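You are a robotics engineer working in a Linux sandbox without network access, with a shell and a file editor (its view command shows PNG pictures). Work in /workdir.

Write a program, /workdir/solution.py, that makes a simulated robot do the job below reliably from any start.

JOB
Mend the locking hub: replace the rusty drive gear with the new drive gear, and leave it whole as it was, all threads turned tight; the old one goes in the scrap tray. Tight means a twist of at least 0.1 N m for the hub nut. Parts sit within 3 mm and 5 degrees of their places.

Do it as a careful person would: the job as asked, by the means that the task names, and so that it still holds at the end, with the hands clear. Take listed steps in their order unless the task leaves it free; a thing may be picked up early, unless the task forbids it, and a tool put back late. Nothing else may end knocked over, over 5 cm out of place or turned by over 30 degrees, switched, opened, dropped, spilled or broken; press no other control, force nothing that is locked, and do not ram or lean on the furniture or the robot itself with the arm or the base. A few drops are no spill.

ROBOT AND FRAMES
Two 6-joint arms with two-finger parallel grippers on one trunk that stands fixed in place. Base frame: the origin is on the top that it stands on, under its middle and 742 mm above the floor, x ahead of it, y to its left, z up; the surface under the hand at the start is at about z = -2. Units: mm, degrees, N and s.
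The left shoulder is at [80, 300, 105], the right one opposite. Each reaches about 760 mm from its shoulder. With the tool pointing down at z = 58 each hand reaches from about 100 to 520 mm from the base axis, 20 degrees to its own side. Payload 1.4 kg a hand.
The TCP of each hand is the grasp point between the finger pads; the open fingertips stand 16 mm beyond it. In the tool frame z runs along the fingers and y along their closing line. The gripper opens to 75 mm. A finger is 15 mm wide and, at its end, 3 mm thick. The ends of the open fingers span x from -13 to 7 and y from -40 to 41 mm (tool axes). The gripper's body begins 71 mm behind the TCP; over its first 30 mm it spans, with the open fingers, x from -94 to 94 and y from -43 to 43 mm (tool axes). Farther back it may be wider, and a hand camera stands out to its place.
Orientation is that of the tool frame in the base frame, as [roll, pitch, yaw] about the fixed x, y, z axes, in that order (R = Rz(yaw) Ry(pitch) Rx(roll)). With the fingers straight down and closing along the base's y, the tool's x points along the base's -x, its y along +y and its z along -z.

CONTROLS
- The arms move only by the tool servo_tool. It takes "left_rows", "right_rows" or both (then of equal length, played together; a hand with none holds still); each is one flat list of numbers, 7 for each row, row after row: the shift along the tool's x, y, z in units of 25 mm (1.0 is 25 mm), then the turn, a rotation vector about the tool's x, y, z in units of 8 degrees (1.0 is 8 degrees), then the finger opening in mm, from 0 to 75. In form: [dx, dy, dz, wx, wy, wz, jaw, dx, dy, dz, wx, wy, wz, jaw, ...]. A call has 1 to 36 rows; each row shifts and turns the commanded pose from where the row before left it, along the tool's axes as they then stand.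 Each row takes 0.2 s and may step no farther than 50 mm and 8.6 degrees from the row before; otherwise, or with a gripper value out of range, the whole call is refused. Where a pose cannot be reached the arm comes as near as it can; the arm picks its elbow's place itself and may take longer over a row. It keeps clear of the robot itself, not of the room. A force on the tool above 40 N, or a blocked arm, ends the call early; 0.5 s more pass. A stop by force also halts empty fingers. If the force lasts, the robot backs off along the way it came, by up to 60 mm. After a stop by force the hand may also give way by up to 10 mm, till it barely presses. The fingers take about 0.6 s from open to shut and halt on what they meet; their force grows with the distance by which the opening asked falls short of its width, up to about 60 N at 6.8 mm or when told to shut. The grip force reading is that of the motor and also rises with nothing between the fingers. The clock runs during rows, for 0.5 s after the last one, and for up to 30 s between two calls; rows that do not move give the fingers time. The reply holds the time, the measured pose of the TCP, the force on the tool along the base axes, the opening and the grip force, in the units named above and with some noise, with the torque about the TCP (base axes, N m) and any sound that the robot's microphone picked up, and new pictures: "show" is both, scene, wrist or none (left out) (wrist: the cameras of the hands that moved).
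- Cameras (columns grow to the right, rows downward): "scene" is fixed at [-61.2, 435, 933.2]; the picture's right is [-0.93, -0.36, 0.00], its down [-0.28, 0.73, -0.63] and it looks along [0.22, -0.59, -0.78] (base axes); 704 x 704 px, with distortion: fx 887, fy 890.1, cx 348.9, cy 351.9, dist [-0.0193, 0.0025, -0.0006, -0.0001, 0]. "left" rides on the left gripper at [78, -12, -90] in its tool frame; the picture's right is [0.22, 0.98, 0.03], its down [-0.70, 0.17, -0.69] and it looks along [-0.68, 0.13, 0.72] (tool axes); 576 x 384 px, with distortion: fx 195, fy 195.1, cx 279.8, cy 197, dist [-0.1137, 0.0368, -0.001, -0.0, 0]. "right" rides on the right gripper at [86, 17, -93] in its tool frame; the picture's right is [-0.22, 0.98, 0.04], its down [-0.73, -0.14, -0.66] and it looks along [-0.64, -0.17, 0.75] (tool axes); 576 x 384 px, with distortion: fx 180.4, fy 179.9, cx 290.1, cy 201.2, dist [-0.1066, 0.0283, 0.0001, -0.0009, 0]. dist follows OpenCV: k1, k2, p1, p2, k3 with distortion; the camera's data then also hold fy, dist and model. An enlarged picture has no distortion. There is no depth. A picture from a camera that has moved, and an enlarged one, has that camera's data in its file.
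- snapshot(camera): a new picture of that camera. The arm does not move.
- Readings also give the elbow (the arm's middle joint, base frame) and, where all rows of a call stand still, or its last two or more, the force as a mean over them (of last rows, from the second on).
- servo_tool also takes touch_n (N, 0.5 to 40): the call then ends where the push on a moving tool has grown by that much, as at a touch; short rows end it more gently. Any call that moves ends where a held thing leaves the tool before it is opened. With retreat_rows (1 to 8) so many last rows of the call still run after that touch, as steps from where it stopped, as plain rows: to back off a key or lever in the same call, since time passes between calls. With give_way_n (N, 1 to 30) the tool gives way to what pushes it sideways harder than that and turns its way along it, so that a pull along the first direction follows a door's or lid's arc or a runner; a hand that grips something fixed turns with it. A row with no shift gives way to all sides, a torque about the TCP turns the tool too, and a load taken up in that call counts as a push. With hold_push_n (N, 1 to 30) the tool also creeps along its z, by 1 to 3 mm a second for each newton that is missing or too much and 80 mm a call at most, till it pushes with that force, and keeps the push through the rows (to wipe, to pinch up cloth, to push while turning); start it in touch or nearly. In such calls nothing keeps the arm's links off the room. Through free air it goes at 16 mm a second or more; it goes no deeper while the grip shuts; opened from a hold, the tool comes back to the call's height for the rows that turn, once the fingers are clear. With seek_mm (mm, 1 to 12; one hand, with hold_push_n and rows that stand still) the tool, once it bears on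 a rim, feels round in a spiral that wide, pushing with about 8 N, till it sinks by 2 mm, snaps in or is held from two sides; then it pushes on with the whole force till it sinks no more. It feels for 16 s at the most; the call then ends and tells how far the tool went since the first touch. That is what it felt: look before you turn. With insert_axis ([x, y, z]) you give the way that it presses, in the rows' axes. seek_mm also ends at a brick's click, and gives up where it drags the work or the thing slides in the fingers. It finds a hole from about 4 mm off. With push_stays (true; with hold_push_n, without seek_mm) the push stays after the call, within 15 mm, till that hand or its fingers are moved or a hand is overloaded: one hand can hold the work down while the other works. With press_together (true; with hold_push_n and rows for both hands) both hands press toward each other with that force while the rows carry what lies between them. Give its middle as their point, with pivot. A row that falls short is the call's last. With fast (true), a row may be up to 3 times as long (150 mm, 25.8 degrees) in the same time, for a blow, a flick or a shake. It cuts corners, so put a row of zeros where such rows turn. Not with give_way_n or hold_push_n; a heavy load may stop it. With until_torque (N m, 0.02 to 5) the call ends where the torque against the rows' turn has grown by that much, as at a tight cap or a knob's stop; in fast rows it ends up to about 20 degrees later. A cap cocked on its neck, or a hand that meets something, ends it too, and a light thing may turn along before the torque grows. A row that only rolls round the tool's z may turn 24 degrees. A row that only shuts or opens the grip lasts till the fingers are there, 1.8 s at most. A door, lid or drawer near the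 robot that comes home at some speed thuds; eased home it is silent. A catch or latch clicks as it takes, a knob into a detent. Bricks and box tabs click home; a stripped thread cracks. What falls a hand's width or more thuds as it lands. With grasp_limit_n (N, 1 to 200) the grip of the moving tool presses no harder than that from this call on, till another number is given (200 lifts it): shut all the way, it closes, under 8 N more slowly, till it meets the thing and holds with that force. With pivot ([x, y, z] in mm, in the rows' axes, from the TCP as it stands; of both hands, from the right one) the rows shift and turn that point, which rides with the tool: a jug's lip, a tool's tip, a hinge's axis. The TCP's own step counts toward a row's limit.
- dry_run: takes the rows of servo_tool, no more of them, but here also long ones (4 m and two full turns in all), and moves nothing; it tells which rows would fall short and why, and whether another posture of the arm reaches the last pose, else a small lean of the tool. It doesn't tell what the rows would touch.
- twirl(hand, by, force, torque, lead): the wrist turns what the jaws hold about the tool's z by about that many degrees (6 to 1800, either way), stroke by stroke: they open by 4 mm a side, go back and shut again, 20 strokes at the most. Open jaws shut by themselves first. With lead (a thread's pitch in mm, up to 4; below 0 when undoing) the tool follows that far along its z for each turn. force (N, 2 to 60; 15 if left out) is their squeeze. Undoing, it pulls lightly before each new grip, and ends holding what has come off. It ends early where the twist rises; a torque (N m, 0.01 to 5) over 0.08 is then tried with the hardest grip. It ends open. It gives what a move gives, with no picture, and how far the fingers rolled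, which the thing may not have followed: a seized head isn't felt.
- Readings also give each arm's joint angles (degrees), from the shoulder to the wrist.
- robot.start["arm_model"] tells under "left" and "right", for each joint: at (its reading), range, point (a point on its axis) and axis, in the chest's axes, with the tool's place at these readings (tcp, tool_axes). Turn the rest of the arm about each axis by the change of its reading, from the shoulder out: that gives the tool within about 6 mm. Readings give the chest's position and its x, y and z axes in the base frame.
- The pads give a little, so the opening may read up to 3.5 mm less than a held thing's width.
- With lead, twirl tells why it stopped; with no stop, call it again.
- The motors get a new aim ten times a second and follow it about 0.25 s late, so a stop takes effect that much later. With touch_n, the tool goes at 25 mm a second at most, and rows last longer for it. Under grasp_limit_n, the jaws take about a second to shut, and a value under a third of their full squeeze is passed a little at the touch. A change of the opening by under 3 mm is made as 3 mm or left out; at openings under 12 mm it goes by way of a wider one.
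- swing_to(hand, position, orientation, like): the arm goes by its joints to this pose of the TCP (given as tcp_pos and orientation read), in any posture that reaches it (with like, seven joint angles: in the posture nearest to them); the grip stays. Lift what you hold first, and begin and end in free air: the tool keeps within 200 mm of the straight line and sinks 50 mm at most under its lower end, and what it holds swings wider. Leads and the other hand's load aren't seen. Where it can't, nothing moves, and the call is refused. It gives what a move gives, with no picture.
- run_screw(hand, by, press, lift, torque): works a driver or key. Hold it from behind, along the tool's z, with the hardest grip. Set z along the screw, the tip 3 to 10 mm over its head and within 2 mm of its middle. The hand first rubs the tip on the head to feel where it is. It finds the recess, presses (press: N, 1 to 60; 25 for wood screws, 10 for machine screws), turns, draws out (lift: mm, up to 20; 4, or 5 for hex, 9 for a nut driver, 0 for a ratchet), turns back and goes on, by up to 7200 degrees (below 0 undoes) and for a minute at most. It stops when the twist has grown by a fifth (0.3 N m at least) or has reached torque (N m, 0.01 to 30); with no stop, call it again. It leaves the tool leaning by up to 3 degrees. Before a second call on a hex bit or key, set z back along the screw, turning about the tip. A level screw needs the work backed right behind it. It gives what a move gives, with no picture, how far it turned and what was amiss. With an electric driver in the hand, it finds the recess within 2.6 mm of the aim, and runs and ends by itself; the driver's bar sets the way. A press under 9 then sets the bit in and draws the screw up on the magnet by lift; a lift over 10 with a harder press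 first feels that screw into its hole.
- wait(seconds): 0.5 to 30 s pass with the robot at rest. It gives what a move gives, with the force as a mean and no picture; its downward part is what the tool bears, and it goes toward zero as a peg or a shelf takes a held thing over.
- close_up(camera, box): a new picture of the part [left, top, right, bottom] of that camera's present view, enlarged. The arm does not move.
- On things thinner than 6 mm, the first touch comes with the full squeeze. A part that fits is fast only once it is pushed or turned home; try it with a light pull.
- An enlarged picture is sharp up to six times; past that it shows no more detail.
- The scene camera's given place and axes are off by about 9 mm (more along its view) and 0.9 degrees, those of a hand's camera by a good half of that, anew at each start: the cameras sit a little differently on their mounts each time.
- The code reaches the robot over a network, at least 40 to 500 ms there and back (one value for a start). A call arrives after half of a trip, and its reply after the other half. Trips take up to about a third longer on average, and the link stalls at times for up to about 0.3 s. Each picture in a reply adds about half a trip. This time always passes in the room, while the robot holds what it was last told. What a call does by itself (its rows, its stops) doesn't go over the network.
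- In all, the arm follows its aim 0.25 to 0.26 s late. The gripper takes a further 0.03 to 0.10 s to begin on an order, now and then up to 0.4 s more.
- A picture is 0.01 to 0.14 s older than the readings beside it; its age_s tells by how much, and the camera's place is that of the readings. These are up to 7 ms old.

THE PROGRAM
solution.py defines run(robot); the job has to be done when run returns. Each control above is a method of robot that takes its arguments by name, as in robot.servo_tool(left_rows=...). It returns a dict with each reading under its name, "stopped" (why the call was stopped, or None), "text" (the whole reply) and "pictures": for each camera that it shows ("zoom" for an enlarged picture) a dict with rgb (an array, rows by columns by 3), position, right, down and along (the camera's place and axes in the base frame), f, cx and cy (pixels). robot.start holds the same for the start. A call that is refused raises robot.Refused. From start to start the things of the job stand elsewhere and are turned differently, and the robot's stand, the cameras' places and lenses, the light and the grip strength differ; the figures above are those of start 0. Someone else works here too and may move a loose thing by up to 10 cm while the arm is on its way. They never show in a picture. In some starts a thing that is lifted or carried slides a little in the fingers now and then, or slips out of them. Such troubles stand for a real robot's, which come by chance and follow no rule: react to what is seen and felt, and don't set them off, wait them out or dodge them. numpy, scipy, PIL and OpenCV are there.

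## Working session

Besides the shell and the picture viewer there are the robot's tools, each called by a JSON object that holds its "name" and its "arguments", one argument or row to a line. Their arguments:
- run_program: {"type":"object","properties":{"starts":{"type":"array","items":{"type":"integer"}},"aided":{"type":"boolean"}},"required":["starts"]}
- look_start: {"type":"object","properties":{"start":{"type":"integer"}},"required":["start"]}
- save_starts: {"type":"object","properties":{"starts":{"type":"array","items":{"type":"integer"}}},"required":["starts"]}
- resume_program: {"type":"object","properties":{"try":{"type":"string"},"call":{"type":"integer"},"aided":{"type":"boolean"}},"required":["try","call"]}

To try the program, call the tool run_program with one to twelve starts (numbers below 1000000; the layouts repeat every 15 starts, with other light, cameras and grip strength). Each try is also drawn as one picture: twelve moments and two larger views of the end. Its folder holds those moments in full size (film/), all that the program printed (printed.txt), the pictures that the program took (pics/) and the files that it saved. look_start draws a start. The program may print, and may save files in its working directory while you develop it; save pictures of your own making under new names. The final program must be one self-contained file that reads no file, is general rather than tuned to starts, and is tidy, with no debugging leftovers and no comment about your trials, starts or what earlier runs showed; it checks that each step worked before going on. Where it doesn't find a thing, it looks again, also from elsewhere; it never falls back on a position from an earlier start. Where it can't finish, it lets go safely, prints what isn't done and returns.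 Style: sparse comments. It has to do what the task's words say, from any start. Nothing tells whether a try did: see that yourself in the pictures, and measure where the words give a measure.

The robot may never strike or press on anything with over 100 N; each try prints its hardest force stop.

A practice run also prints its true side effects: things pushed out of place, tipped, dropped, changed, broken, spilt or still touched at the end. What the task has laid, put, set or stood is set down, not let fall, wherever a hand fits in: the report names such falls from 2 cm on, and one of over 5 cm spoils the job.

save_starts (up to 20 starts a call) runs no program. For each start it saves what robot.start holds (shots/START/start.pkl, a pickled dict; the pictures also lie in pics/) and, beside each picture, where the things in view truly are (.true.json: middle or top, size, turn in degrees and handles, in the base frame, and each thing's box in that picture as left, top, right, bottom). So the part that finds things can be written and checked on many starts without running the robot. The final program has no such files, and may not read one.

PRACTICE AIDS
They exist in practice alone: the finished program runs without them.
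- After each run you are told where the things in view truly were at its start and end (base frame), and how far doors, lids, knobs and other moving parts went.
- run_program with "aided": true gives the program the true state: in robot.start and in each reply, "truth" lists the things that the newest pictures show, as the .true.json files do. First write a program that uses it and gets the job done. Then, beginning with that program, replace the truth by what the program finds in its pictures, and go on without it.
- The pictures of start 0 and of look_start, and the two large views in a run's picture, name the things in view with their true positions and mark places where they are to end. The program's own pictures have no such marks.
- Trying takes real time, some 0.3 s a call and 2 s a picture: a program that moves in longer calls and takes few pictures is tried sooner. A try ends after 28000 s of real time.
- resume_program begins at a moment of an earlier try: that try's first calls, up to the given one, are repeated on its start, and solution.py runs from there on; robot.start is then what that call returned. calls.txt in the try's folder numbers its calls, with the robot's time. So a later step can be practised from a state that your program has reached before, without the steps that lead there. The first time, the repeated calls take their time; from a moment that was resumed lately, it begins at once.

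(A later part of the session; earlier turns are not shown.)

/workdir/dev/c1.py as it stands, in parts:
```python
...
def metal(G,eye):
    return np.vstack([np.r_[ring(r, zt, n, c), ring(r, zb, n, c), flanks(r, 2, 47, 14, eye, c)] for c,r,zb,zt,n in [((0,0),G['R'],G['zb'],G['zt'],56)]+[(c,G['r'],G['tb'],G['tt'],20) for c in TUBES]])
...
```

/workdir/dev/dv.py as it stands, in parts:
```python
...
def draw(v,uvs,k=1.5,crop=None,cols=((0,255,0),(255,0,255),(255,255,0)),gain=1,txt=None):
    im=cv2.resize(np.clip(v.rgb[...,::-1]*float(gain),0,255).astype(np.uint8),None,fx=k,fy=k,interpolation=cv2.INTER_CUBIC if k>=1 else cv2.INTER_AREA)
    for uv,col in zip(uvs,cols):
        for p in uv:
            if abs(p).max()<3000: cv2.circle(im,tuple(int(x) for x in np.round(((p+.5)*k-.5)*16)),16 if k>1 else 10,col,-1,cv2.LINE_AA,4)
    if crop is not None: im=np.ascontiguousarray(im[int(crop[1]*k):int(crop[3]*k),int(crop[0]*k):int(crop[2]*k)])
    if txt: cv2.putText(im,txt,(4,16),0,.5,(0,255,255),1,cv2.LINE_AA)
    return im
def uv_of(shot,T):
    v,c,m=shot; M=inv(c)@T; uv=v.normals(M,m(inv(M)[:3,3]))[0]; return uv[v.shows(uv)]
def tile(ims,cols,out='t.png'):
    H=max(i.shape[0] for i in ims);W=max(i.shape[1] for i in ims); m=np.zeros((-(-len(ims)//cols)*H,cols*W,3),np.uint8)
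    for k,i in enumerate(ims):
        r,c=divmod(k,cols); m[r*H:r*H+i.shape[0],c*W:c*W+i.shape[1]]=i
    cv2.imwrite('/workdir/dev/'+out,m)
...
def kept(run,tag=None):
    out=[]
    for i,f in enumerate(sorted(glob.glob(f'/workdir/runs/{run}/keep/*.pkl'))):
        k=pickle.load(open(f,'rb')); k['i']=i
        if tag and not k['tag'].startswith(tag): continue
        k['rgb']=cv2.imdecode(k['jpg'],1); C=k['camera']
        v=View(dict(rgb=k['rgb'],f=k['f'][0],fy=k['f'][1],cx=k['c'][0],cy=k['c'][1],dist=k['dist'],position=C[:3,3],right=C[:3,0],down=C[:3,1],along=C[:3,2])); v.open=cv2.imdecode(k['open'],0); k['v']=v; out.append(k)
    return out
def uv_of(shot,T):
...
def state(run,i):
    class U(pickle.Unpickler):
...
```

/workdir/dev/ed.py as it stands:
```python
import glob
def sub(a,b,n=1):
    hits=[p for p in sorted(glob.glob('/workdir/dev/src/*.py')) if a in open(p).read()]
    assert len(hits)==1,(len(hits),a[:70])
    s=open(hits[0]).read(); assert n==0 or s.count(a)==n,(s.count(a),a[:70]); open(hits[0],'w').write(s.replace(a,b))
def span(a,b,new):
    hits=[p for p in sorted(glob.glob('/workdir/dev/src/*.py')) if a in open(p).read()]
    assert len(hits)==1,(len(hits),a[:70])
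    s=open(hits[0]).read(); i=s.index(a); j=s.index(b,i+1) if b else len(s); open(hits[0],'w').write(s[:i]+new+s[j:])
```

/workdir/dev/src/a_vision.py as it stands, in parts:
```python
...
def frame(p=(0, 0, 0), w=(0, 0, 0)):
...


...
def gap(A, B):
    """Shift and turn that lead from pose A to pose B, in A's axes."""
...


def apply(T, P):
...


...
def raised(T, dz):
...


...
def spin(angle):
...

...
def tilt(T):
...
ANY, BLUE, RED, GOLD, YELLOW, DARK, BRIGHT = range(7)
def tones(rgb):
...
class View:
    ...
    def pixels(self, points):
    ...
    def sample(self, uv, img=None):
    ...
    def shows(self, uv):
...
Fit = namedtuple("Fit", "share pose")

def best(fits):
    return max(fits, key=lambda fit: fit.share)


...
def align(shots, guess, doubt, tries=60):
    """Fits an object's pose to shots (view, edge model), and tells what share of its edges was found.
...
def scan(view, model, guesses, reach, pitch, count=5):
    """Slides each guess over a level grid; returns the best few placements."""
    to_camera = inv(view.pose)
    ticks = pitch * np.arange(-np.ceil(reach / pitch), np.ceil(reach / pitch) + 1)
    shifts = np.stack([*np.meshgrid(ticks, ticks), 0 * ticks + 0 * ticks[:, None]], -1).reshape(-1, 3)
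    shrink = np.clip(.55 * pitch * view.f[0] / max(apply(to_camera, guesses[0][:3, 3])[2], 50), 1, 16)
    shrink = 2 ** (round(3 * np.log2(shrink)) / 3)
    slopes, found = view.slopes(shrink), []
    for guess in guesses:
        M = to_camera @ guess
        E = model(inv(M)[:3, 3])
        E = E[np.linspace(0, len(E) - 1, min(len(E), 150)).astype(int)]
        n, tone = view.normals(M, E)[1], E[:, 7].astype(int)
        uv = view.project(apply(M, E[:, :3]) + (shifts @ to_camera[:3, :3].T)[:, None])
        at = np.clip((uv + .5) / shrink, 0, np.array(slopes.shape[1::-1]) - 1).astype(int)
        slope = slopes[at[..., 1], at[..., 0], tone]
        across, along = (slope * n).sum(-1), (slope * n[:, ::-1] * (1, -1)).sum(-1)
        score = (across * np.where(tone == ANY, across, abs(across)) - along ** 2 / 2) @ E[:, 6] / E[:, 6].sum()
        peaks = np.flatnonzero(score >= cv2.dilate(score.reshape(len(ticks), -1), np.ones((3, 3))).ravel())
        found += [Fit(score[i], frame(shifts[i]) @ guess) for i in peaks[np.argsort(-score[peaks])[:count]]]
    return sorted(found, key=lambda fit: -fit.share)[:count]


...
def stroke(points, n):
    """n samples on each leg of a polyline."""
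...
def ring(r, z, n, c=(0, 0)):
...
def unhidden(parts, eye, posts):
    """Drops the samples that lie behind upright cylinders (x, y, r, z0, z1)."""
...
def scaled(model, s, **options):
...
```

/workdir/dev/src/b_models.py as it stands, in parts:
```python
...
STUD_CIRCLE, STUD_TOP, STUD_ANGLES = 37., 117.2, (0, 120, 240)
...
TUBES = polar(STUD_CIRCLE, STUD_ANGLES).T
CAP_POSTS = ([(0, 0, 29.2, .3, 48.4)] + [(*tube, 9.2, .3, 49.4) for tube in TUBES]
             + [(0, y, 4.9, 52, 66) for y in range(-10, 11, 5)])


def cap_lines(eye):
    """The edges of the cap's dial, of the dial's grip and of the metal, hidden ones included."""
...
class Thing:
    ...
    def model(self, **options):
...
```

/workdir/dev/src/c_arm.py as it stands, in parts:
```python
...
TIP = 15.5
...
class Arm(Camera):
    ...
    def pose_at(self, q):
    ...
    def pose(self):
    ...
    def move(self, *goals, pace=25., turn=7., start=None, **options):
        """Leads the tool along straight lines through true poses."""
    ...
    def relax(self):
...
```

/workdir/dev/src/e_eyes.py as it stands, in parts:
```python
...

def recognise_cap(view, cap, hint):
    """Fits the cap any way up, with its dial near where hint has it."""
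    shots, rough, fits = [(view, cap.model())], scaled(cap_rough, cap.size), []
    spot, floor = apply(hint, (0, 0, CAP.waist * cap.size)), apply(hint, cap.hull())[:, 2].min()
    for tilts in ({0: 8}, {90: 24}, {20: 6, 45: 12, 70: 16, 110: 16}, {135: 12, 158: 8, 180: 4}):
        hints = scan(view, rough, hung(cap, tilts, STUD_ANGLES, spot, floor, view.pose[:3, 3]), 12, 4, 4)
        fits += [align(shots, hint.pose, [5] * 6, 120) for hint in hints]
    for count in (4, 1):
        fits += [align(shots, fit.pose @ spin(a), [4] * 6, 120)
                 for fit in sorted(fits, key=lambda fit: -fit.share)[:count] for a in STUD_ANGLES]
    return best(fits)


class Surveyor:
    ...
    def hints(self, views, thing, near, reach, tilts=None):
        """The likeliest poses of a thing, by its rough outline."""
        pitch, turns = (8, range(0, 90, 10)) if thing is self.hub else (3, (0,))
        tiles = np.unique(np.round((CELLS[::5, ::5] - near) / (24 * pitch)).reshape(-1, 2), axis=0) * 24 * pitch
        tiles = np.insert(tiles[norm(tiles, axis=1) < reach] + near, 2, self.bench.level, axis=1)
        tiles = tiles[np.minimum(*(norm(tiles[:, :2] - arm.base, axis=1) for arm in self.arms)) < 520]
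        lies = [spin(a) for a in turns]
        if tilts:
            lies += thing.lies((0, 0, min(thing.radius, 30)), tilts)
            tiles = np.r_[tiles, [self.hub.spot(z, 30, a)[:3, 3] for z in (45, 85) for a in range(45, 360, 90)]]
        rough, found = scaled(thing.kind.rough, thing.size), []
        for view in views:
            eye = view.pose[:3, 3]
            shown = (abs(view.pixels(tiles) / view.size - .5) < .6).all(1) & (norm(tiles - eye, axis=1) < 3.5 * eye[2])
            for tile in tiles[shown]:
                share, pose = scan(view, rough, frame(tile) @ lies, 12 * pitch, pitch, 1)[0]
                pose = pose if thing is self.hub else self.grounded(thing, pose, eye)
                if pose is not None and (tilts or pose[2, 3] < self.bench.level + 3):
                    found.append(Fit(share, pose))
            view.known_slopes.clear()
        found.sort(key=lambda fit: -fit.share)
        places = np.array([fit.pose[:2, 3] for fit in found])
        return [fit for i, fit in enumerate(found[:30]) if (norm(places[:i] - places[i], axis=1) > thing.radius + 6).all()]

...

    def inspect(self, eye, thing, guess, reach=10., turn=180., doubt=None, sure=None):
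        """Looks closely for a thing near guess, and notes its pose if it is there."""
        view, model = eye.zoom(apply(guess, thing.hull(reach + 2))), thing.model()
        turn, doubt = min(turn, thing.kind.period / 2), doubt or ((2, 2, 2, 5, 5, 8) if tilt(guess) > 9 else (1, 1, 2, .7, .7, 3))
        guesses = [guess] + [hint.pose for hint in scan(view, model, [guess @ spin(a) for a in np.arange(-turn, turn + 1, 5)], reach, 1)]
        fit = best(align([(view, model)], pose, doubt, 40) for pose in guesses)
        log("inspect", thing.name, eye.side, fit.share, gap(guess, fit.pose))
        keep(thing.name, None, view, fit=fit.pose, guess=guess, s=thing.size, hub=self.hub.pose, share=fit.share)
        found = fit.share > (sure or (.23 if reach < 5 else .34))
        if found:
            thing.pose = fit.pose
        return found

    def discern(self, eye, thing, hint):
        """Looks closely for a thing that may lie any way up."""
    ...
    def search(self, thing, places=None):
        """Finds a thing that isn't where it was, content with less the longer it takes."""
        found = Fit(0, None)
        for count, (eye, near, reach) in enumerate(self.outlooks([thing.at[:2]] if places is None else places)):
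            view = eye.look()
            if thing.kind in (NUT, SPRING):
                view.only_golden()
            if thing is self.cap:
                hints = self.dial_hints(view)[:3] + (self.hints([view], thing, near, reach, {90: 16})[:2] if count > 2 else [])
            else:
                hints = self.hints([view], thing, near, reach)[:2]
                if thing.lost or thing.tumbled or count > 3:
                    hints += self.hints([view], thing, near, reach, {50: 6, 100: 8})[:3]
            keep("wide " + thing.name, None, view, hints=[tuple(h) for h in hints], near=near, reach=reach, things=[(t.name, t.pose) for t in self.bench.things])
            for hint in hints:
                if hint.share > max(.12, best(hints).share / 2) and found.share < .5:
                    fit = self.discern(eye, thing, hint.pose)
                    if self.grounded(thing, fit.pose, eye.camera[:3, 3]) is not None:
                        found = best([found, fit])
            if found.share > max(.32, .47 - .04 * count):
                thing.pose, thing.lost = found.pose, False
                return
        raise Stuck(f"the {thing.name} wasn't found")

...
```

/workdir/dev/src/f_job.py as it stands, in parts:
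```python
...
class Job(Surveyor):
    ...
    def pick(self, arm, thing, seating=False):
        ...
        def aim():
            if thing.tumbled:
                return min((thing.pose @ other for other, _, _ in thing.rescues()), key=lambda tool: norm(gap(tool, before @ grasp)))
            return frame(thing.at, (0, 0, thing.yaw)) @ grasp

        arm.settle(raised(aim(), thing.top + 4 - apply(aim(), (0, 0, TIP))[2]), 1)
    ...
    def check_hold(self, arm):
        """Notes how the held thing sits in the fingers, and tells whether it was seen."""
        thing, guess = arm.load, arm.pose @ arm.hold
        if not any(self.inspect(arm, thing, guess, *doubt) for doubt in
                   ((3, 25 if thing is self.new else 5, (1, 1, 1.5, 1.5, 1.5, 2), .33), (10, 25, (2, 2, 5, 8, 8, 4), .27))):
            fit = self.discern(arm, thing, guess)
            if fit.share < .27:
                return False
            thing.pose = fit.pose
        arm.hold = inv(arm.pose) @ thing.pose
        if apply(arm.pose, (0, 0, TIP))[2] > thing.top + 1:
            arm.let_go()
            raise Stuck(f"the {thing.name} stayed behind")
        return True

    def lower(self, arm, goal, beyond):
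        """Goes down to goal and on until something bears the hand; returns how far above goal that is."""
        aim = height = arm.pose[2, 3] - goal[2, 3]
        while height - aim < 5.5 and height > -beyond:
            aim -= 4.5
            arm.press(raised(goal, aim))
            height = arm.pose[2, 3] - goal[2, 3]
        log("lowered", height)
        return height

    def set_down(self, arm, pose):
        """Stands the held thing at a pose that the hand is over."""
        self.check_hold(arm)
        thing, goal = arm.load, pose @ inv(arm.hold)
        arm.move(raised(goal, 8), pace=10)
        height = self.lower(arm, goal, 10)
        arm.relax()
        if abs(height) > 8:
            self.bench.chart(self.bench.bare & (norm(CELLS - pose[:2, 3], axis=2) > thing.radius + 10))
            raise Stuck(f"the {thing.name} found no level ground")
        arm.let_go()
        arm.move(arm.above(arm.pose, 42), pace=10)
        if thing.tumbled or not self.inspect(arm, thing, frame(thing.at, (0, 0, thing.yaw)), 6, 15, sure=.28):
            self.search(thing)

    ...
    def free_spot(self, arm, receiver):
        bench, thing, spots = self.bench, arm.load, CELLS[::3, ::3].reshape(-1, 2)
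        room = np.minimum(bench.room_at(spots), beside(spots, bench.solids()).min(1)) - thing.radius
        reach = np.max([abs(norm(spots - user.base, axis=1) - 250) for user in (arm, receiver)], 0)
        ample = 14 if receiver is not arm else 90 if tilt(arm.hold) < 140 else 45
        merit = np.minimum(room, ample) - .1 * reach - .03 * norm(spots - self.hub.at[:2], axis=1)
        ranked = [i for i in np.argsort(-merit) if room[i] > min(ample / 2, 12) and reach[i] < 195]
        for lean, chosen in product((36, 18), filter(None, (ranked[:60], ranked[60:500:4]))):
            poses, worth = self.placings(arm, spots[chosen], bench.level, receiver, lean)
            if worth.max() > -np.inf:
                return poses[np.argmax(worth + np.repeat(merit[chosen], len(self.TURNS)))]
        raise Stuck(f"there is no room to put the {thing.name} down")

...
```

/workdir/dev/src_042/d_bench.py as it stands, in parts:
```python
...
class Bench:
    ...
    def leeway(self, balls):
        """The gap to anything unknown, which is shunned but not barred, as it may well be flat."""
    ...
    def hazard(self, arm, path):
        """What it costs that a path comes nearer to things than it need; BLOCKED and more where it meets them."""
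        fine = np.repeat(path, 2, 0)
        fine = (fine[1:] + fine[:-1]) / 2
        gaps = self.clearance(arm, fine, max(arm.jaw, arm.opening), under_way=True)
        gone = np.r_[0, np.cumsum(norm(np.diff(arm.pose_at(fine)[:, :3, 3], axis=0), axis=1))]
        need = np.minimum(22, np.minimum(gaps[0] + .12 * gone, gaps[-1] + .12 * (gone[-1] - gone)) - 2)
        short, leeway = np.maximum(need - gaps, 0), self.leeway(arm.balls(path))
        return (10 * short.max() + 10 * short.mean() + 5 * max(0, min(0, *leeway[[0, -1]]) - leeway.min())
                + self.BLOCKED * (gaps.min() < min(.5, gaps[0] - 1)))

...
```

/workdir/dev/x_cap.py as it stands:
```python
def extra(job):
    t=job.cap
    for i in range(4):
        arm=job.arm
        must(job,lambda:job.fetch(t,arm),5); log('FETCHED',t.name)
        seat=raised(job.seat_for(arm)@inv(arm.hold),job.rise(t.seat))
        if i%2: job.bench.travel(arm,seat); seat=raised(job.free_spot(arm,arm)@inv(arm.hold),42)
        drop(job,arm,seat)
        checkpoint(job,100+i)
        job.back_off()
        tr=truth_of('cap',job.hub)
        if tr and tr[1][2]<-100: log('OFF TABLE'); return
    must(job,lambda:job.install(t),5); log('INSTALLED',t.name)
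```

```bash
cd /workdir/runs; grep -B24 "stayed behind" 045_start124/log.txt | cut -c1-170; grep -h -B1 "slipped out" 0[34]*/log.txt | grep "^   #" | sed -E 's/ p=.* j=/ j=/' | cut -c1-150 | head -30
```

```text
park cap [ -41.21 -631.21] 7
   #543 se r 2  t=1207 p=-163.7,-547.7,315.8 o=-151.6,-22.3,162.8 F=0.2,0.9,-3.7 T=0.07,-0.03,0.03 j=12.6 g=56.8
park cap [ -41.21 -631.21] 0
inspect cap right 0.11 [-0.14  1.23 -2.91  0.46  1.24  0.47]
inspect cap right 0.2 [-1.6   0.46 11.02 11.28  5.17 23.51]
discern cap right 0.35 [ -64.26 -647.05   88.18] [-123.83 -675.72   72.31] 84.46 ('T', [-154.0, -567.0, 275.0], -177.0, 25)
   #548 se r 1 grasp_=200 t=1213 p=-167.5,-551.9,327.7 o=-148.0,-23.3,161.1 F=0.6,-0.4,-1.3 T=0.02,-0.05,0.01 j=24.6 g=0.0 !!  heard: thud, thud
Traceback (most recent call last):
  File "solution.py", line 1983, in run
    if 'extra' in globals(): extra(job)
                             ~~~~~^^^^^
  File "solution.py", line 2026, in extra
    seat=raised(job.seat_for(arm)@inv(arm.hold),job.rise(t.seat))
                ~~~~~~~~~~~~^^^^^
  File "solution.py", line 1705, in seat_for
    self.park(arm)
    ~~~~~~~~~^^^^^
  File "solution.py", line 1630, in park
    self.set_down(arm, pose)
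    ~~~~~~~~~~~~~^^^^^^^^^^^
  File "solution.py", line 1573, in set_down
    self.check_hold(arm)
    ~~~~~~~~~~~~~~~^^^^^
  File "solution.py", line 1558, in check_hold
    raise Stuck(f"the {thing.name} stayed behind")
<run_path>.Stuck: the cap stayed behind
   #176 se l 18  t=332 j=0.0 g=24.6 !! stopped in row 12 (left hand): the held thing left the tool; the commanded pose is now the measured one heard: 
   #611 se l 19  t=979 j=0.0 g=20.9 !! stopped in row 3 (left hand): the held thing left the tool; the commanded pose is now the measured one stopped 
   #450 se r 4  t=904 j=7.5 g=0.0
   #420 se l 5  t=837 j=0.0 g=0.0 !! stopped in row 5 (left hand): the held thing left the tool; the commanded pose is now the measured one stopped in
   #474 se l 5  t=928 j=0.0 g=43.0
   #629 se l 31  t=1282 j=25.0 g=0.1 !! stopped in row 8 (left hand): the held thing left the tool; the commanded pose is now the measured one stopped
   #366 se l 8  t=792 j=0.0 g=40.3 !! stopped in row 6 (left hand): the held thing left the tool; the commanded pose is now the measured one stopped i
   #216 se r 17  t=440 j=0.0 g=2.0 !! stopped in row 6 (right hand): the held thing left the tool; the commanded pose is now the measured one stopped 
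   #359 se r 14  t=728 j=0.0 g=40.0 !! stopped in row 7 (right hand): the held thing left the tool; the commanded pose is now the measured one stopped
   #754 se r 36  t=1509 j=0.0 g=20.5 !! stopped in row 11 (right hand): the held thing left the tool; the commanded pose is now the measured one stopp
   #639 se r 9  t=999 j=0.0 g=35.0 !! stopped in row 9 (right hand): the held thing left the tool; the commanded pose is now the measured one stopped 
   #1257 se r 18  t=1859 j=0.0 g=4.0 !! stopped in row 3 (right hand): the held thing left the tool; the commanded pose is now the measured one stoppe
   #413 se r 18  t=739 j=0.0 g=38.9 !! stopped in row 4 (right hand): the held thing left the tool; the commanded pose is now the measured one stopped
   #359 se r 5  t=700 j=0.0 g=41.3 !! stopped in row 5 (right hand): the held thing left the tool; the commanded pose is now the measured one stopped 
   #169 se r 33  t=344 j=0.0 g=21.7 !! stopped in row 32 (right hand): the held thing left the tool; the commanded pose is now the measured one stoppe
   #309 se r 35  t=595 j=0.0 g=22.3 !! stopped in row 24 (right hand): the held thing left the tool; the commanded pose is now the measured one stoppe
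   #652 se r 9  t=1085 j=0.0 g=40.2 !! stopped in row 7 (right hand): the held thing left the tool; the commanded pose is now the measured one stopped
   #719 se r 15  t=1162 j=0.0 g=14.9 !! stopped in row 5 (right hand): the held thing left the tool; the commanded pose is now the measured one heard:
   #453 se r 10  t=814 j=0.0 g=35.5 !! stopped in row 6 (right hand): the held thing left the tool; the commanded pose is now the measured one stopped
```

```bash
cd /workdir/runs; grep -B48 "stayed behind" 045_start124/log.txt | head -26 | sed -E 's/ F=.* j=/ j=/' | cut -c1-330; grep -h "out of reach" 0[34]*/log.txt | grep "^   #" | sed -E 's/ F=.* j=/ j=/' | cut -c1-260 | head -20
```

```text
   #miss [-0.07  0.7   0.98  1.68 -0.16  0.47] [-1.  1.  1. -1.  1.  1.]
park cap [ 250.24 -646.33] 232
   #524 se r 27  t=1102 p=291.5,-454.7,100.1 o=-177.2,33.9,141.6 j=12.6 g=56.7
park cap [ 324.48 -496.68] 243
   #526 se r 27  t=1113 p=114.5,-631.7,103.7 o=-177.5,34.2,46.4 j=12.6 g=56.8
   #miss [ 0.25  0.41  0.29  0.15 -1.51 -0.13] [ 1.  1.  1. -1.  1. -1.]
park cap [  65.01 -654.32] 265
   #528 se r 36  t=1146 p=242.0,-247.7,267.5 o=-175.9,27.0,-143.8 j=12.6 g=56.8
   #529 se r 25  t=1152 p=164.9,55.3,110.4 o=-175.2,35.3,-62.2 j=12.6 g=57.4
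park cap [150.3  106.54] 385
inspect cap right 0.25 [-0.41 -0.65 -0.07  0.76  0.47  1.58]
inspect cap right 0.26 [ 0.55  0.21  1.63  0.88  0.69 23.72]
discern cap right 0.37 [144.73 131.83  81.82] [ 48.68 294.57  76.15] 134.41 ('T', [173.0, 77.0, 76.0], -58.0, 33)
TROUBLE Stuck("a place is out of the arm's reach") [('fetch', 1645), ('bring', 1641), ('park', 1630), ('set_down', 1575), ('move', 846)]
   #534 se r 6  t=1158 p=157.6,44.7,127.2 o=-179.1,33.0,-64.0 j=12.6 g=57.4
FETCHED cap
   #535 se r 5  t=1160 p=152.1,35.2,140.8 o=178.2,31.1,-65.1 j=12.6 g=57.2
   #536 se r 36  t=1195 p=129.0,-495.9,273.4 o=-154.4,-5.9,-127.8 j=12.6 g=56.4
   #537 se r 15  t=1199 p=-152.1,-464.9,305.1 o=-153.2,-20.5,158.6 j=12.6 g=57.2
   #miss [-0.52 -0.1   1.43  1.9  -1.71  0.41] [-1.   1.   0.9 -1.   1.   1. ]
park cap [ -39.95 -561.09] 56
   #539 se r 4  t=1203 p=-161.9,-546.3,309.1 o=-152.5,-21.3,163.0 j=12.6 g=56.6
park cap [ -41.21 -631.21] 16
   #541 se r 2  t=1205 p=-162.3,-547.7,314.9 o=-151.7,-21.9,163.1 j=12.6 g=57.0
park cap [ -41.21 -631.21] 7
   #543 se r 2  t=1207 p=-163.7,-547.7,315.8 o=-151.6,-22.3,162.8 j=12.6 g=56.8
   #159 se r 22 fast=True t=331 p=166.9,-90.3,126.1 o=179.5,0.3,-109.7 j=11.5 g=38.8 !!  right hand out of reach, approached as far as the arm can: row 10 (row 10: the arm would meet the other arm; short by 1.0 mm and 10.0 degrees)
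   #166 se r 25 fast=True t=343 p=166.9,-90.1,126.6 o=179.5,0.6,-109.7 j=11.5 g=36.5 !!  right hand out of reach, approached as far as the arm can: row 13 (row 13: the arm would meet the other arm; short by 1.0 mm and 8.0 degrees)
   #174 se r 25 fast=True t=356 p=167.2,-89.9,126.6 o=179.4,0.3,-110.6 j=11.5 g=37.0 !!  right hand out of reach, approached as far as the arm can: row 13 (row 13: the arm would meet the other arm; short by 0.0 mm and 8.0 degrees)
   #181 se r 25 fast=True t=368 p=167.1,-90.1,126.8 o=179.5,0.4,-111.3 j=11.5 g=37.1 !!  right hand out of reach, approached as far as the arm can: row 13 (row 13: the arm would meet the other arm; short by 0.0 mm and 9.0 degrees)
   #189 se r 25 fast=True t=382 p=167.1,-90.2,127.5 o=179.5,0.6,-110.7 j=11.5 g=36.7 !!  right hand out of reach, approached as far as the arm can: row 13 (row 13: the arm would meet the other arm; short by 1.0 mm and 8.0 degrees)
   #197 se r 25 fast=True t=395 p=167.6,-90.3,125.6 o=179.4,0.5,-110.8 j=11.5 g=36.7 !!  right hand out of reach, approached as far as the arm can: row 13 (row 13: the arm would meet the other arm; short by 1.0 mm and 8.0 degrees)
   #206 se r 25 fast=True t=409 p=166.8,-88.9,126.8 o=179.5,0.4,-112.2 j=11.5 g=36.3 !!  right hand out of reach, approached as far as the arm can: row 13 (row 13: the arm would meet the other arm; short by 1.0 mm and 10.0 degrees)
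   #213 se r 25 fast=True t=421 p=166.7,-89.9,128.1 o=179.6,0.5,-111.4 j=11.5 g=36.0 !!  right hand out of reach, approached as far as the arm can: row 13 (row 13: the arm would meet the other arm; short by 1.0 mm and 9.0 degrees)
   #220 se r 25 fast=True t=432 p=166.7,-90.2,127.3 o=179.6,0.4,-111.1 j=11.5 g=35.9 !!  right hand out of reach, approached as far as the arm can: row 13 (row 13: the arm would meet the other arm; short by 0.0 mm and 9.0 degrees)
   #228 se r 25 fast=True t=445 p=166.8,-90.3,127.4 o=179.5,0.4,-110.5 j=11.5 g=35.8 !!  right hand out of reach, approached as far as the arm can: row 13 (row 13: the arm would meet the other arm; short by 0.0 mm and 8.0 degrees)
   #236 se r 25 fast=True t=458 p=166.7,-90.1,128.0 o=179.5,0.3,-110.4 j=11.5 g=36.8 !!  right hand out of reach, approached as far as the arm can: row 13 (row 13: the arm would meet the other arm; short by 0.0 mm and 8.0 degrees)
   #238 se r 3  t=461 p=166.6,-90.5,128.5 o=179.4,-0.6,-110.3 j=11.5 g=36.2 !!  right hand out of reach, approached as far as the arm can: row 1 (row 1: the arm would meet the other arm; short by 6.0 mm and 0.0 degrees)
   #246 se r 25 fast=True t=474 p=167.0,-90.2,129.5 o=179.5,0.2,-109.0 j=11.5 g=36.9 !!  right hand out of reach, approached as far as the arm can: row 13 (row 13: the arm would meet the other arm; short by 0.0 mm and 7.0 degrees)
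   #256 se r 25 fast=True t=490 p=167.4,-89.7,129.4 o=179.6,0.7,-108.7 j=11.5 g=37.3 !!  right hand out of reach, approached as far as the arm can: row 13 (row 13: the arm would meet the other arm; short by 0.0 mm and 7.0 degrees)
   #267 se r 25 fast=True t=506 p=168.0,-89.5,130.3 o=179.6,0.9,-108.2 j=11.5 g=38.6 !!  right hand out of reach, approached as far as the arm can: row 13 (row 13: the arm would meet the other arm; short by 0.0 mm and 7.0 degrees)
   #277 se r 25 fast=True t=522 p=167.1,-89.9,129.9 o=179.4,0.3,-109.5 j=11.5 g=36.6 !!  right hand out of reach, approached as far as the arm can: row 13 (row 13: the arm would meet the other arm; short by 0.0 mm and 9.0 degrees)
   #279 se r 18  t=525 p=169.6,-88.8,138.1 o=179.7,0.5,-107.5 j=11.5 g=36.4 !!  right hand out of reach, approached as far as the arm can: row 1 (row 1: the arm would meet the other arm; short by 0.0 mm and 6.0 degrees)
   #280 se r 18  t=526 p=169.8,-88.8,138.1 o=179.7,0.5,-107.5 j=11.5 g=36.4 !!  right hand out of reach, approached as far as the arm can: row 1 (row 1: the arm would meet the other arm; short by 1.0 mm and 7.0 degrees)
   #281 se r 18  t=527 p=169.8,-88.8,138.1 o=179.7,0.5,-107.5 j=11.5 g=36.3 !!  right hand out of reach, approached as far as the arm can: row 1 (row 1: the arm would meet the other arm; short by 1.0 mm and 7.0 degrees)
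   #282 se r 18  t=528 p=169.8,-88.8,138.1 o=179.7,0.5,-107.5 j=11.5 g=36.5 !!  right hand out of reach, approached as far as the arm can: row 1 (row 1: the arm would meet the other arm; short by 1.0 mm and 7.0 degrees)
```

```bash
cd /workdir/dev; cat > c10.py <<'E'
from dv import *
ims=[]
for run in ('045_start124','045_start127','045_start131'):
  j=state(run,5); arm=j.arm; t=j.cap
  for k in kept(run,'cap'):
    tool=k['camera']@inv(arm.mount); d=norm(apply(tool,(0,0,TIP))-apply(k['guess'],(0,0,34)))
    if d>55 or k['share']>.42: continue
    v=k['v']; hold=inv(tool)@k['guess']; m=t.model()
    F=[align([(v,m)],tool@frame((0,0,10),(0,a,0))@frame((0,0,-10))@hold,(2,2,5,8,8,4),40) for a in (0,-8,8,-16,16,-24,24)]
    G=[align([(v,m)],tool@frame((0,0,10),(0,a,0))@frame((0,0,-10))@hold,(3,3,3,4,4,4),100) for a in (0,-8,8,-16,16,-24,24)]
    b=best(F+G); print(run[9:],k['i'],round(d),round(k['share'],2),np.array([f.share for f in F]),np.array([f.share for f in G]),gap(tool@frame((0,0,10)),b.pose@inv(hold)@frame((0,0,10))).round(1))
    ims.append(draw(v,[uv_of((v,m),b.pose)],k=300/v.size.max(),txt=f"{run[9:]} {k['i']} {b.share:.2f}"))
tile(ims,6)
E
python3 c10.py
```

```text
124 101 26 0.13 [0.1  0.1  0.1  0.1  0.12 0.13 0.11] [0.11 0.08 0.13 0.11 0.12 0.1  0.12] [ -2.4  -9.2   1.2  -4.9 -19.7   3.9]
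124 118 26 0.18 [0.18 0.19 0.16 0.21 0.16 0.23 0.15] [0.18 0.21 0.17 0.21 0.17 0.24 0.17] [  3.6  -3.   -2.3  -0.8 -27.    2.5]
124 119 26 0.22 [0.14 0.18 0.17 0.22 0.18 0.24 0.15] [0.21 0.21 0.21 0.22 0.16 0.24 0.15] [  3.4  -2.8  -2.6  -0.7 -25.8   2.2]
```

View /workdir/dev/t.png

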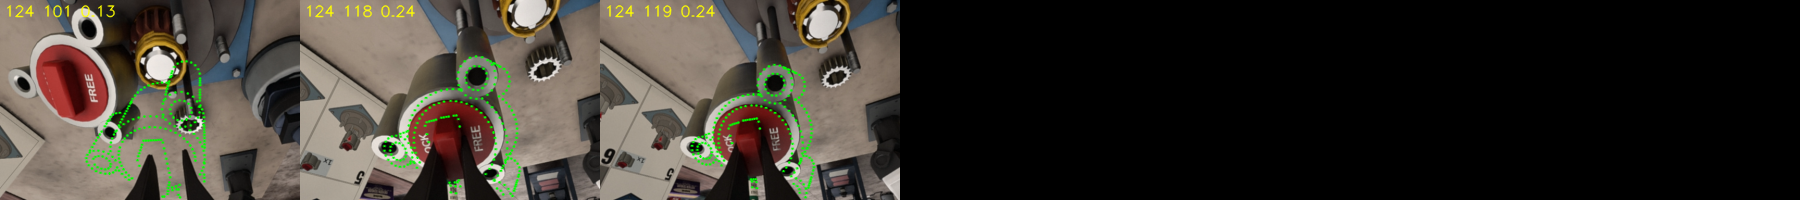

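```bash
cd /workdir/runs; grep -n -E "^(inspect cap|discern cap|picked|DROP|TROUBLE|park cap|lowered|FETCHED)" 045_start124/log.txt | tail -48 | head -32 | cut -c1-170
```

```text
692:discern cap right 0.54 [ 401.51 -481.25   32.69] [ 403.02 -483.03   32.51] 90.2 ('T', [407.0, -484.0, 24.0], 73.0, 90)
695:inspect cap right 0.53 [-2.89 -0.69 -1.82 -0.01  0.29 -0.1 ]
702:inspect cap right 0.55 [ 0.96  0.16  0.65  0.11 -0.11  0.  ]
708:picked cap 20.4 21.33
715:inspect cap right 0.51 [ 0.39 -0.63  0.51 -0.28 -0.17 -0.17]
717:park cap [ 277.84 -653.41] 0
718:inspect cap right 0.51 [ 0.2  -0.04 -0.05  0.04 -0.19  0.11]
725:lowered 1.16
730:discern cap right 0.5 [ 274.05 -659.51   38.05] [ 273.86 -657.13   40.73] 0.83 ('T', [285.0, -661.0, 33.0], -166.0, 0)
734:inspect cap right 0.56 [ 0.97  0.93 -1.58  0.32 -0.38 -0.01]
741:inspect cap right 0.51 [-0.34 -0.21 -0.65  0.02 -0.02 -0.11]
747:picked cap 12.6 12.8
752:inspect cap right 0.55 [ 1.03  0.13  0.58 -0.06  0.01 -0.06]
753:FETCHED cap
758:DROP cap [ 142. -125.  167.] hub [ 142.91 -125.91    2.86] ('T', [212.0, -139.0, 105.0], -106.0, 31)
761:inspect cap right 0.13 [  -1.95   -1.69    0.72   -1.02   -0.29 -160.52]
762:inspect cap right 0.17 [ -3.62   2.72   0.02   0.67  -0.76 -21.64]
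763:inspect cap right 0.16 [  -2.63    2.65   -1.16   -0.27   -0.38 -146.64]
764:inspect cap right 0.17 [   0.28    1.04    2.22   -0.3     0.53 -110.08]
765:inspect cap right 0.17 [  -1.25   -2.2     1.72   -0.33   -0.62 -128.41]
766:discern cap right 0.25 [ 211.8  -135.11   96.05] [ 211.51 -107.81   97.8 ] 84.3 ('T', [212.0, -139.0, 105.0], -106.0, 31)
769:discern cap right 0.22 [ 334.86 -132.56   32.69] [ 305.65 -119.69   46.77] 131.14 ('T', [212.0, -139.0, 105.0], -106.0, 31)
770:discern cap right 0.43 [  99.77 -149.69  110.69] [  78.4  -128.65  122.22] 90.45 ('T', [212.0, -139.0, 105.0], -106.0, 31)
771:discern cap right 0.26 [ 111.65 -152.06  100.69] [ 148.59 -125.59  101.56] 118.37 ('T', [212.0, -139.0, 105.0], -106.0, 31)
775:inspect cap right 0.14 [   1.7    -3.22   13.01    9.55   -0.31 -176.77]
778:discern cap right 0.51 [ 206.31 -140.89   96.05] [ 203.62 -137.85  110.92] 30.53 ('T', [212.0, -139.0, 105.0], -106.0, 31)
782:inspect cap right 0.59 [-0.73 -0.67 -0.4  -0.38  0.3  -0.19]
787:inspect cap right 0.59 [-1.43  0.07 -0.68 -0.09  0.16  0.39]
791:picked cap 12.6 14.84
796:inspect cap right 0.18 [ 5.28 -0.88  0.72 -1.56 -0.63  5.23]
797:inspect cap right 0.22 [11.6  -3.98  0.98 -4.93 -8.1  11.06]
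798:discern cap right 0.35 [ 199.29 -138.92  179.5 ] [237.62 -90.18 174.31] 84.7 ('T', [216.0, -145.0, 176.0], -110.0, 26)
```

```bash
cd /workdir/dev; cat > c10.py <<'E'
from dv import *
ims=[]
for run in ('045_start124',):
  j=state(run,5); arm=j.arm; t=j.cap
  for k in kept(run):
    if k['tag'] not in('cap','dis cap'): continue
    tool=k['camera']@inv(arm.mount); d=norm(apply(tool,(0,0,TIP))-apply(k['guess'],(0,0,34)))
    if k['i'] not in (118,119,120): continue
    v=k['v']; pinch=tool@frame((0,0,10)); hold=inv(pinch)@k['guess']; m=t.model(); print(hold.round(2))
    t0=time.time()
    W=list(product((-14,0,14),repeat=3))
    G=[align([(v,m)],pinch@frame(w=w)@hold,(3,3,3,4,4,4),40) for w in W]
    b=best(G); print(run[9:],k['i'],round(d),round(k['share'],2),np.array([f.share for f in G]),gap(pinch,b.pose@inv(hold)).round(1),time.time()-t0)
    ims.append(draw(v,[uv_of((v,m),b.pose),uv_of((v,m),k['guess'])],k=500/v.size.max(),txt=f"{run[9:]} {k['i']} {b.share:.2f}"))
tile(ims,3)
E
python3 c10.py
```

```text
[[-0.06 -1.   -0.    0.2 ]
 [-0.97  0.06 -0.25 16.67]
 [ 0.25 -0.01 -0.97 63.49]
 [ 0.    0.    0.    1.  ]]
124 118 26 0.18 [0.19 0.19 0.18 0.17 0.16 0.17 0.14 0.19 0.13 0.17 0.21 0.17 0.17 0.2  0.17 0.18 0.18 0.14 0.22 0.29 0.26 0.32 0.61 0.38 0.2  0.28 0.28] [ 0.5 -0.2 -1.  14.8  0.7  3.4] 0.7984874248504639
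[[-0.06 -1.   -0.    0.2 ]
 [-0.97  0.06 -0.25 16.67]
 [ 0.25 -0.01 -0.97 63.49]
 [ 0.    0.    0.    1.  ]]
124 119 26 0.22 [0.2  0.2  0.17 0.18 0.18 0.17 0.15 0.16 0.16 0.17 0.22 0.18 0.2  0.22 0.21 0.16 0.18 0.15 0.24 0.33 0.28 0.33 0.62 0.4  0.21 0.3  0.22] [ 0.5 -0.2 -1.  14.8  0.7  3.4] 0.7376794815063477
[[-0.06 -1.   -0.    0.2 ]
 [-0.97  0.06 -0.25 16.67]
 [ 0.25 -0.01 -0.97 63.49]
 [ 0.    0.    0.    1.  ]]
124 120 26 0.35 [0.21 0.23 0.19 0.21 0.21 0.19 0.19 0.17 0.17 0.19 0.25 0.24 0.19 0.21 0.2  0.19 0.21 0.21 0.27 0.38 0.32 0.35 0.63 0.63 0.22 0.33 0.22] [ 0.4 -0.2 -0.9 14.8  0.7  3.4] 0.7112476825714111
```

View /workdir/dev/t.png

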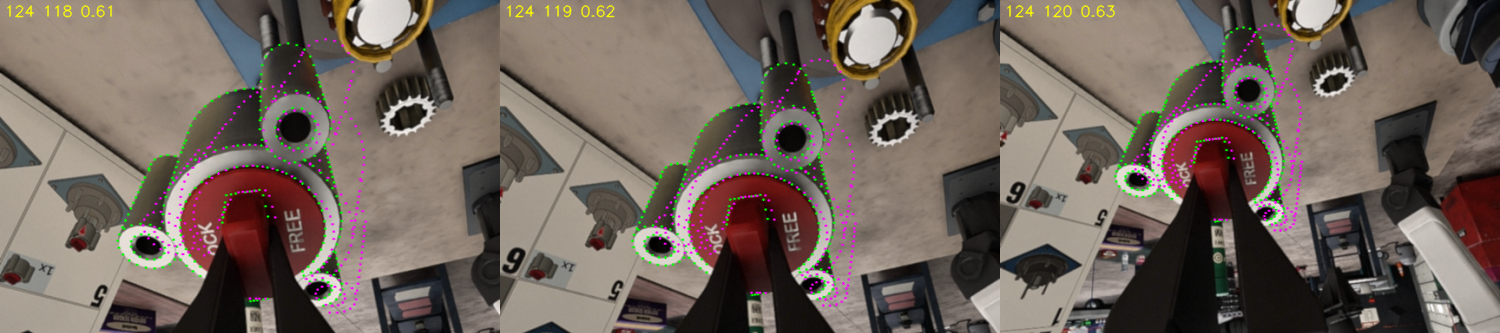

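```bash
cd /workdir/dev; rm -rf src_045; cp -r src src_045; cat > e46.py <<'E'
from ed import *
sub('''def recognise_cap(view, cap, hint):
    """Fits the cap any way up, with its dial near where hint has it."""
    shots, rough, fits = [(view, cap.model())], scaled(cap_rough, cap.size), []
''','''def cap_colours(view, cap, pose):
    """From 0 to 1: how well the picture is red where this pose has the dial, and grey where it has metal."""
    eye, agreement = apply(inv(pose), view.pose[:3, 3]) / cap.size, 1.
    for points, hidden_by, red in ((CAP_RED, CAP_POSTS[:4], True), (CAP_GREY, [(0, 0, 27, 47, 70)], False)):
        uv = view.pixels(apply(pose, cap.size * unhidden([points], eye, hidden_by)[:, :3]))
        if len(uv):
            tone = tones(view.sample(uv[None]))[0]
            agrees = tone[:, RED] > .2 if red else tone[:, [RED, BLUE]].max(1) < .12
            agreement *= np.where(view.shows(uv), agrees, .8).mean() ** (.5 if red else 1)
    return agreement


def recognise_cap(view, cap, hint):
    """Fits the cap any way up, with its dial near where hint has it."""
    def fitted(guess, doubt):
        share, pose = align([(view, cap.model())], guess, [doubt] * 6, 120)
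        return Fit(share * cap_colours(view, cap, pose), pose)

    rough, fits = scaled(cap_rough, cap.size), []
''')
sub('''        fits += [align(shots, hint.pose, [5] * 6, 120) for hint in hints]
    for count in (4, 1):
        fits += [align(shots, fit.pose @ spin(a), [4] * 6, 120)
                 for fit in sorted(fits, key=lambda fit: -fit.share)[:count] for a in STUD_ANGLES]
''','''        fits += [fitted(hint.pose, 5) for hint in hints]
    for count in (4, 1):
        fits += [fitted(fit.pose @ spin(a), 4) for fit in ranked(fits)[:count] for a in STUD_ANGLES]
''')
sub('''def best(fits):
    return max(fits, key=lambda fit: fit.share)
''','''def ranked(fits):
    return sorted(fits, key=lambda fit: -fit.share)


def best(fits):
    return ranked(fits)[0]
''')
sub("    return sorted(found, key=lambda fit: -fit.share)[:count]","    return ranked(found)[:count]")
sub("        found.sort(key=lambda fit: -fit.share)\n","        found = ranked(found)\n")
sub("        return sorted(found, key=lambda fit: -fit.share)\n","        return ranked(found)\n")
sub("        ranked = [i for i in","        order = [i for i in")
sub("(ranked[:60], ranked[60:500:4])","(order[:60], order[60:500:4])")
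sub('''             + [(0, y, 4.9, 52, 66) for y in range(-10, 11, 5)])
''','''             + [(0, y, 4.9, 52, 66) for y in range(-10, 11, 5)])
CAP_RED = np.r_[stroke([[0, -13, 58], [0, 13, 58], [0, 13, 64], [0, -13, 64]], 6), ring(19, 52, 16)]
CAP_GREY = np.vstack([ring(r, z, n, c) for z in (6, 18, 30, 42) for r, n, c in [(22, 8, (0, 0))] + [(4, 2, tube) for tube in TUBES]])
''')
sub('''doubt=None, sure=None):
        """Looks closely for a thing near guess, and notes its pose if it is there."""''','''doubt=None, sure=None, others=()):
        """Looks closely for a thing near guess or the other poses, and notes its pose if it is there."""''')
sub("((2, 2, 2, 5, 5, 8) if tilt(guess) > 9 else","((2, 2, 2, 5, 5, 8) if tilt(guess) > 5 else")
sub('''        guesses = [guess] + [hint.pose for hint in scan(view, model, [guess @ spin(a) for a in np.arange(-turn, turn + 1, 5)], reach, 1)]
        fit = best(align([(view, model)], pose, doubt, 40) for pose in guesses)
''','''        hints = scan(view, model, [guess @ spin(a) for a in np.arange(-turn, turn + 1, 5)], reach, 1)
        fit = best(align([(view, model)], pose, doubt, 40) for pose in [guess, *others] + [hint.pose for hint in hints])
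''')
span('''        thing, guess = arm.load, arm.pose @ arm.hold
        if not any(self.inspect''','''    def lower(''','''        thing, guess, pinch = arm.load, arm.pose @ arm.hold, arm.pose @ frame((0, 0, 10))
        swung = [pinch @ frame(w=w) @ inv(pinch) @ guess for w in product((-14, 0, 14), repeat=3) if thing is self.cap]
        if not (self.inspect(arm, thing, guess, 3, 25 if thing is self.new else 5, (1, 1, 1.5, 1.5, 1.5, 2), .33)
                or self.inspect(arm, thing, guess, 10, 25, (2, 2, 5, 8, 8, 4), .27, swung)):
            share, pose = self.discern(arm, thing, guess)
            if share < .27 or norm(apply(pose - guess, (0, 0, thing.height / 2))) > 10 + thing.radius / 2:
                return False
            thing.pose = pose
        arm.hold = inv(arm.pose) @ thing.pose
        return True

''')
sub('''            return frame(thing.at, (0, 0, thing.yaw)) @ grasp
''','''            high = thing.kind.high * thing.size
            return frame(apply(thing.pose, (0, 0, high)) - (0, 0, high), (0, 0, thing.yaw)) @ grasp
''')
sub('''        arm.move(raised(goal, 8), pace=10)
        height = self.lower(arm, goal, 10)
        arm.relax()
        if abs(height) > 8:
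''','''        slack = 7.5 + thing.radius / 10
        arm.move(raised(goal, slack), pace=10)
        height = self.lower(arm, goal, slack + 2)
        arm.relax()
        if abs(height) > slack:
''')
sub('''        gone = np.r_[0, np.cumsum(norm(np.diff(arm.pose_at(fine)[:, :3, 3], axis=0), axis=1))]
''','''        points = arm.pose_at(fine)[:, :3, 3]
        gone = np.r_[0, np.cumsum(norm(np.diff(points, axis=0), axis=1))]
''')
sub('''        return (10 * short.max() + 10 * short.mean() + 5 * max(0, min(0, *leeway[[0, -1]]) - leeway.min())
                + self.BLOCKED''','''        climb = points[:, 2].max() - max(165, *points[[0, -1], 2]) if arm.load else 0
        return (10 * short.max() + 10 * short.mean() + 5 * max(0, min(0, *leeway[[0, -1]]) - leeway.min())
                + .5 * max(0, climb) + self.BLOCKED''')
sub('''"""What it costs that a path comes nearer to things than it need; BLOCKED and more where it meets them."""''','''"""The cost of passing close to things and of carrying a load high; BLOCKED and more for a collision."""''')
E
python3 e46.py; cat > c11.py <<'E'
from dv import *
rows=[]
for run in ('045_start124','045_start127','045_start131'):
    t=state(run,5).cap
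    for k in kept(run,'dis cap'):
        if k['share']<.33: continue
        f=recognise_cap(k['v'],t,k['guess'])
        tr=[t for t in k['truth'] if t['name']=='hub cap']; mid=apply(f.pose,(0,0,34))
        wrong=not tr or norm(mid-tr[0]['centre'])>35 or abs(tilt(f.pose)-tr[0]['tilt'])>8
        rows.append((wrong,f.share))
print(np.sort([s for w,s in rows if w])); print(np.sort([s for w,s in rows if not w]))
E
time python3 c11.py
```

```text
[0.12 0.16 0.16 0.17 0.17 0.18 0.19 0.19 0.2  0.23 0.24 0.24 0.27 0.27 0.27 0.28 0.29 0.3  0.31 0.31 0.32 0.32 0.33 0.39]
[0.32 0.43 0.47 0.49 0.5  0.5  0.51 0.51 0.51 0.51 0.53 0.54 0.55 0.55 0.58 0.59 0.62 0.62 0.62 0.63 0.63 0.64 0.67 0.69]
real	1m37.443s
user	1m37.347s
sys	0m0.068s
```

```bash
cd /workdir/dev; python3 - <<'E'
from ed import *
sub("if found.share > max(.32, .47 - .04 * count):","if found.share > max(.41 if thing is self.cap else .32, .47 - .04 * count):")
E
./mk None 6 x_drop.py x_cap.py
```

```text
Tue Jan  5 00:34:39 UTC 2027
```

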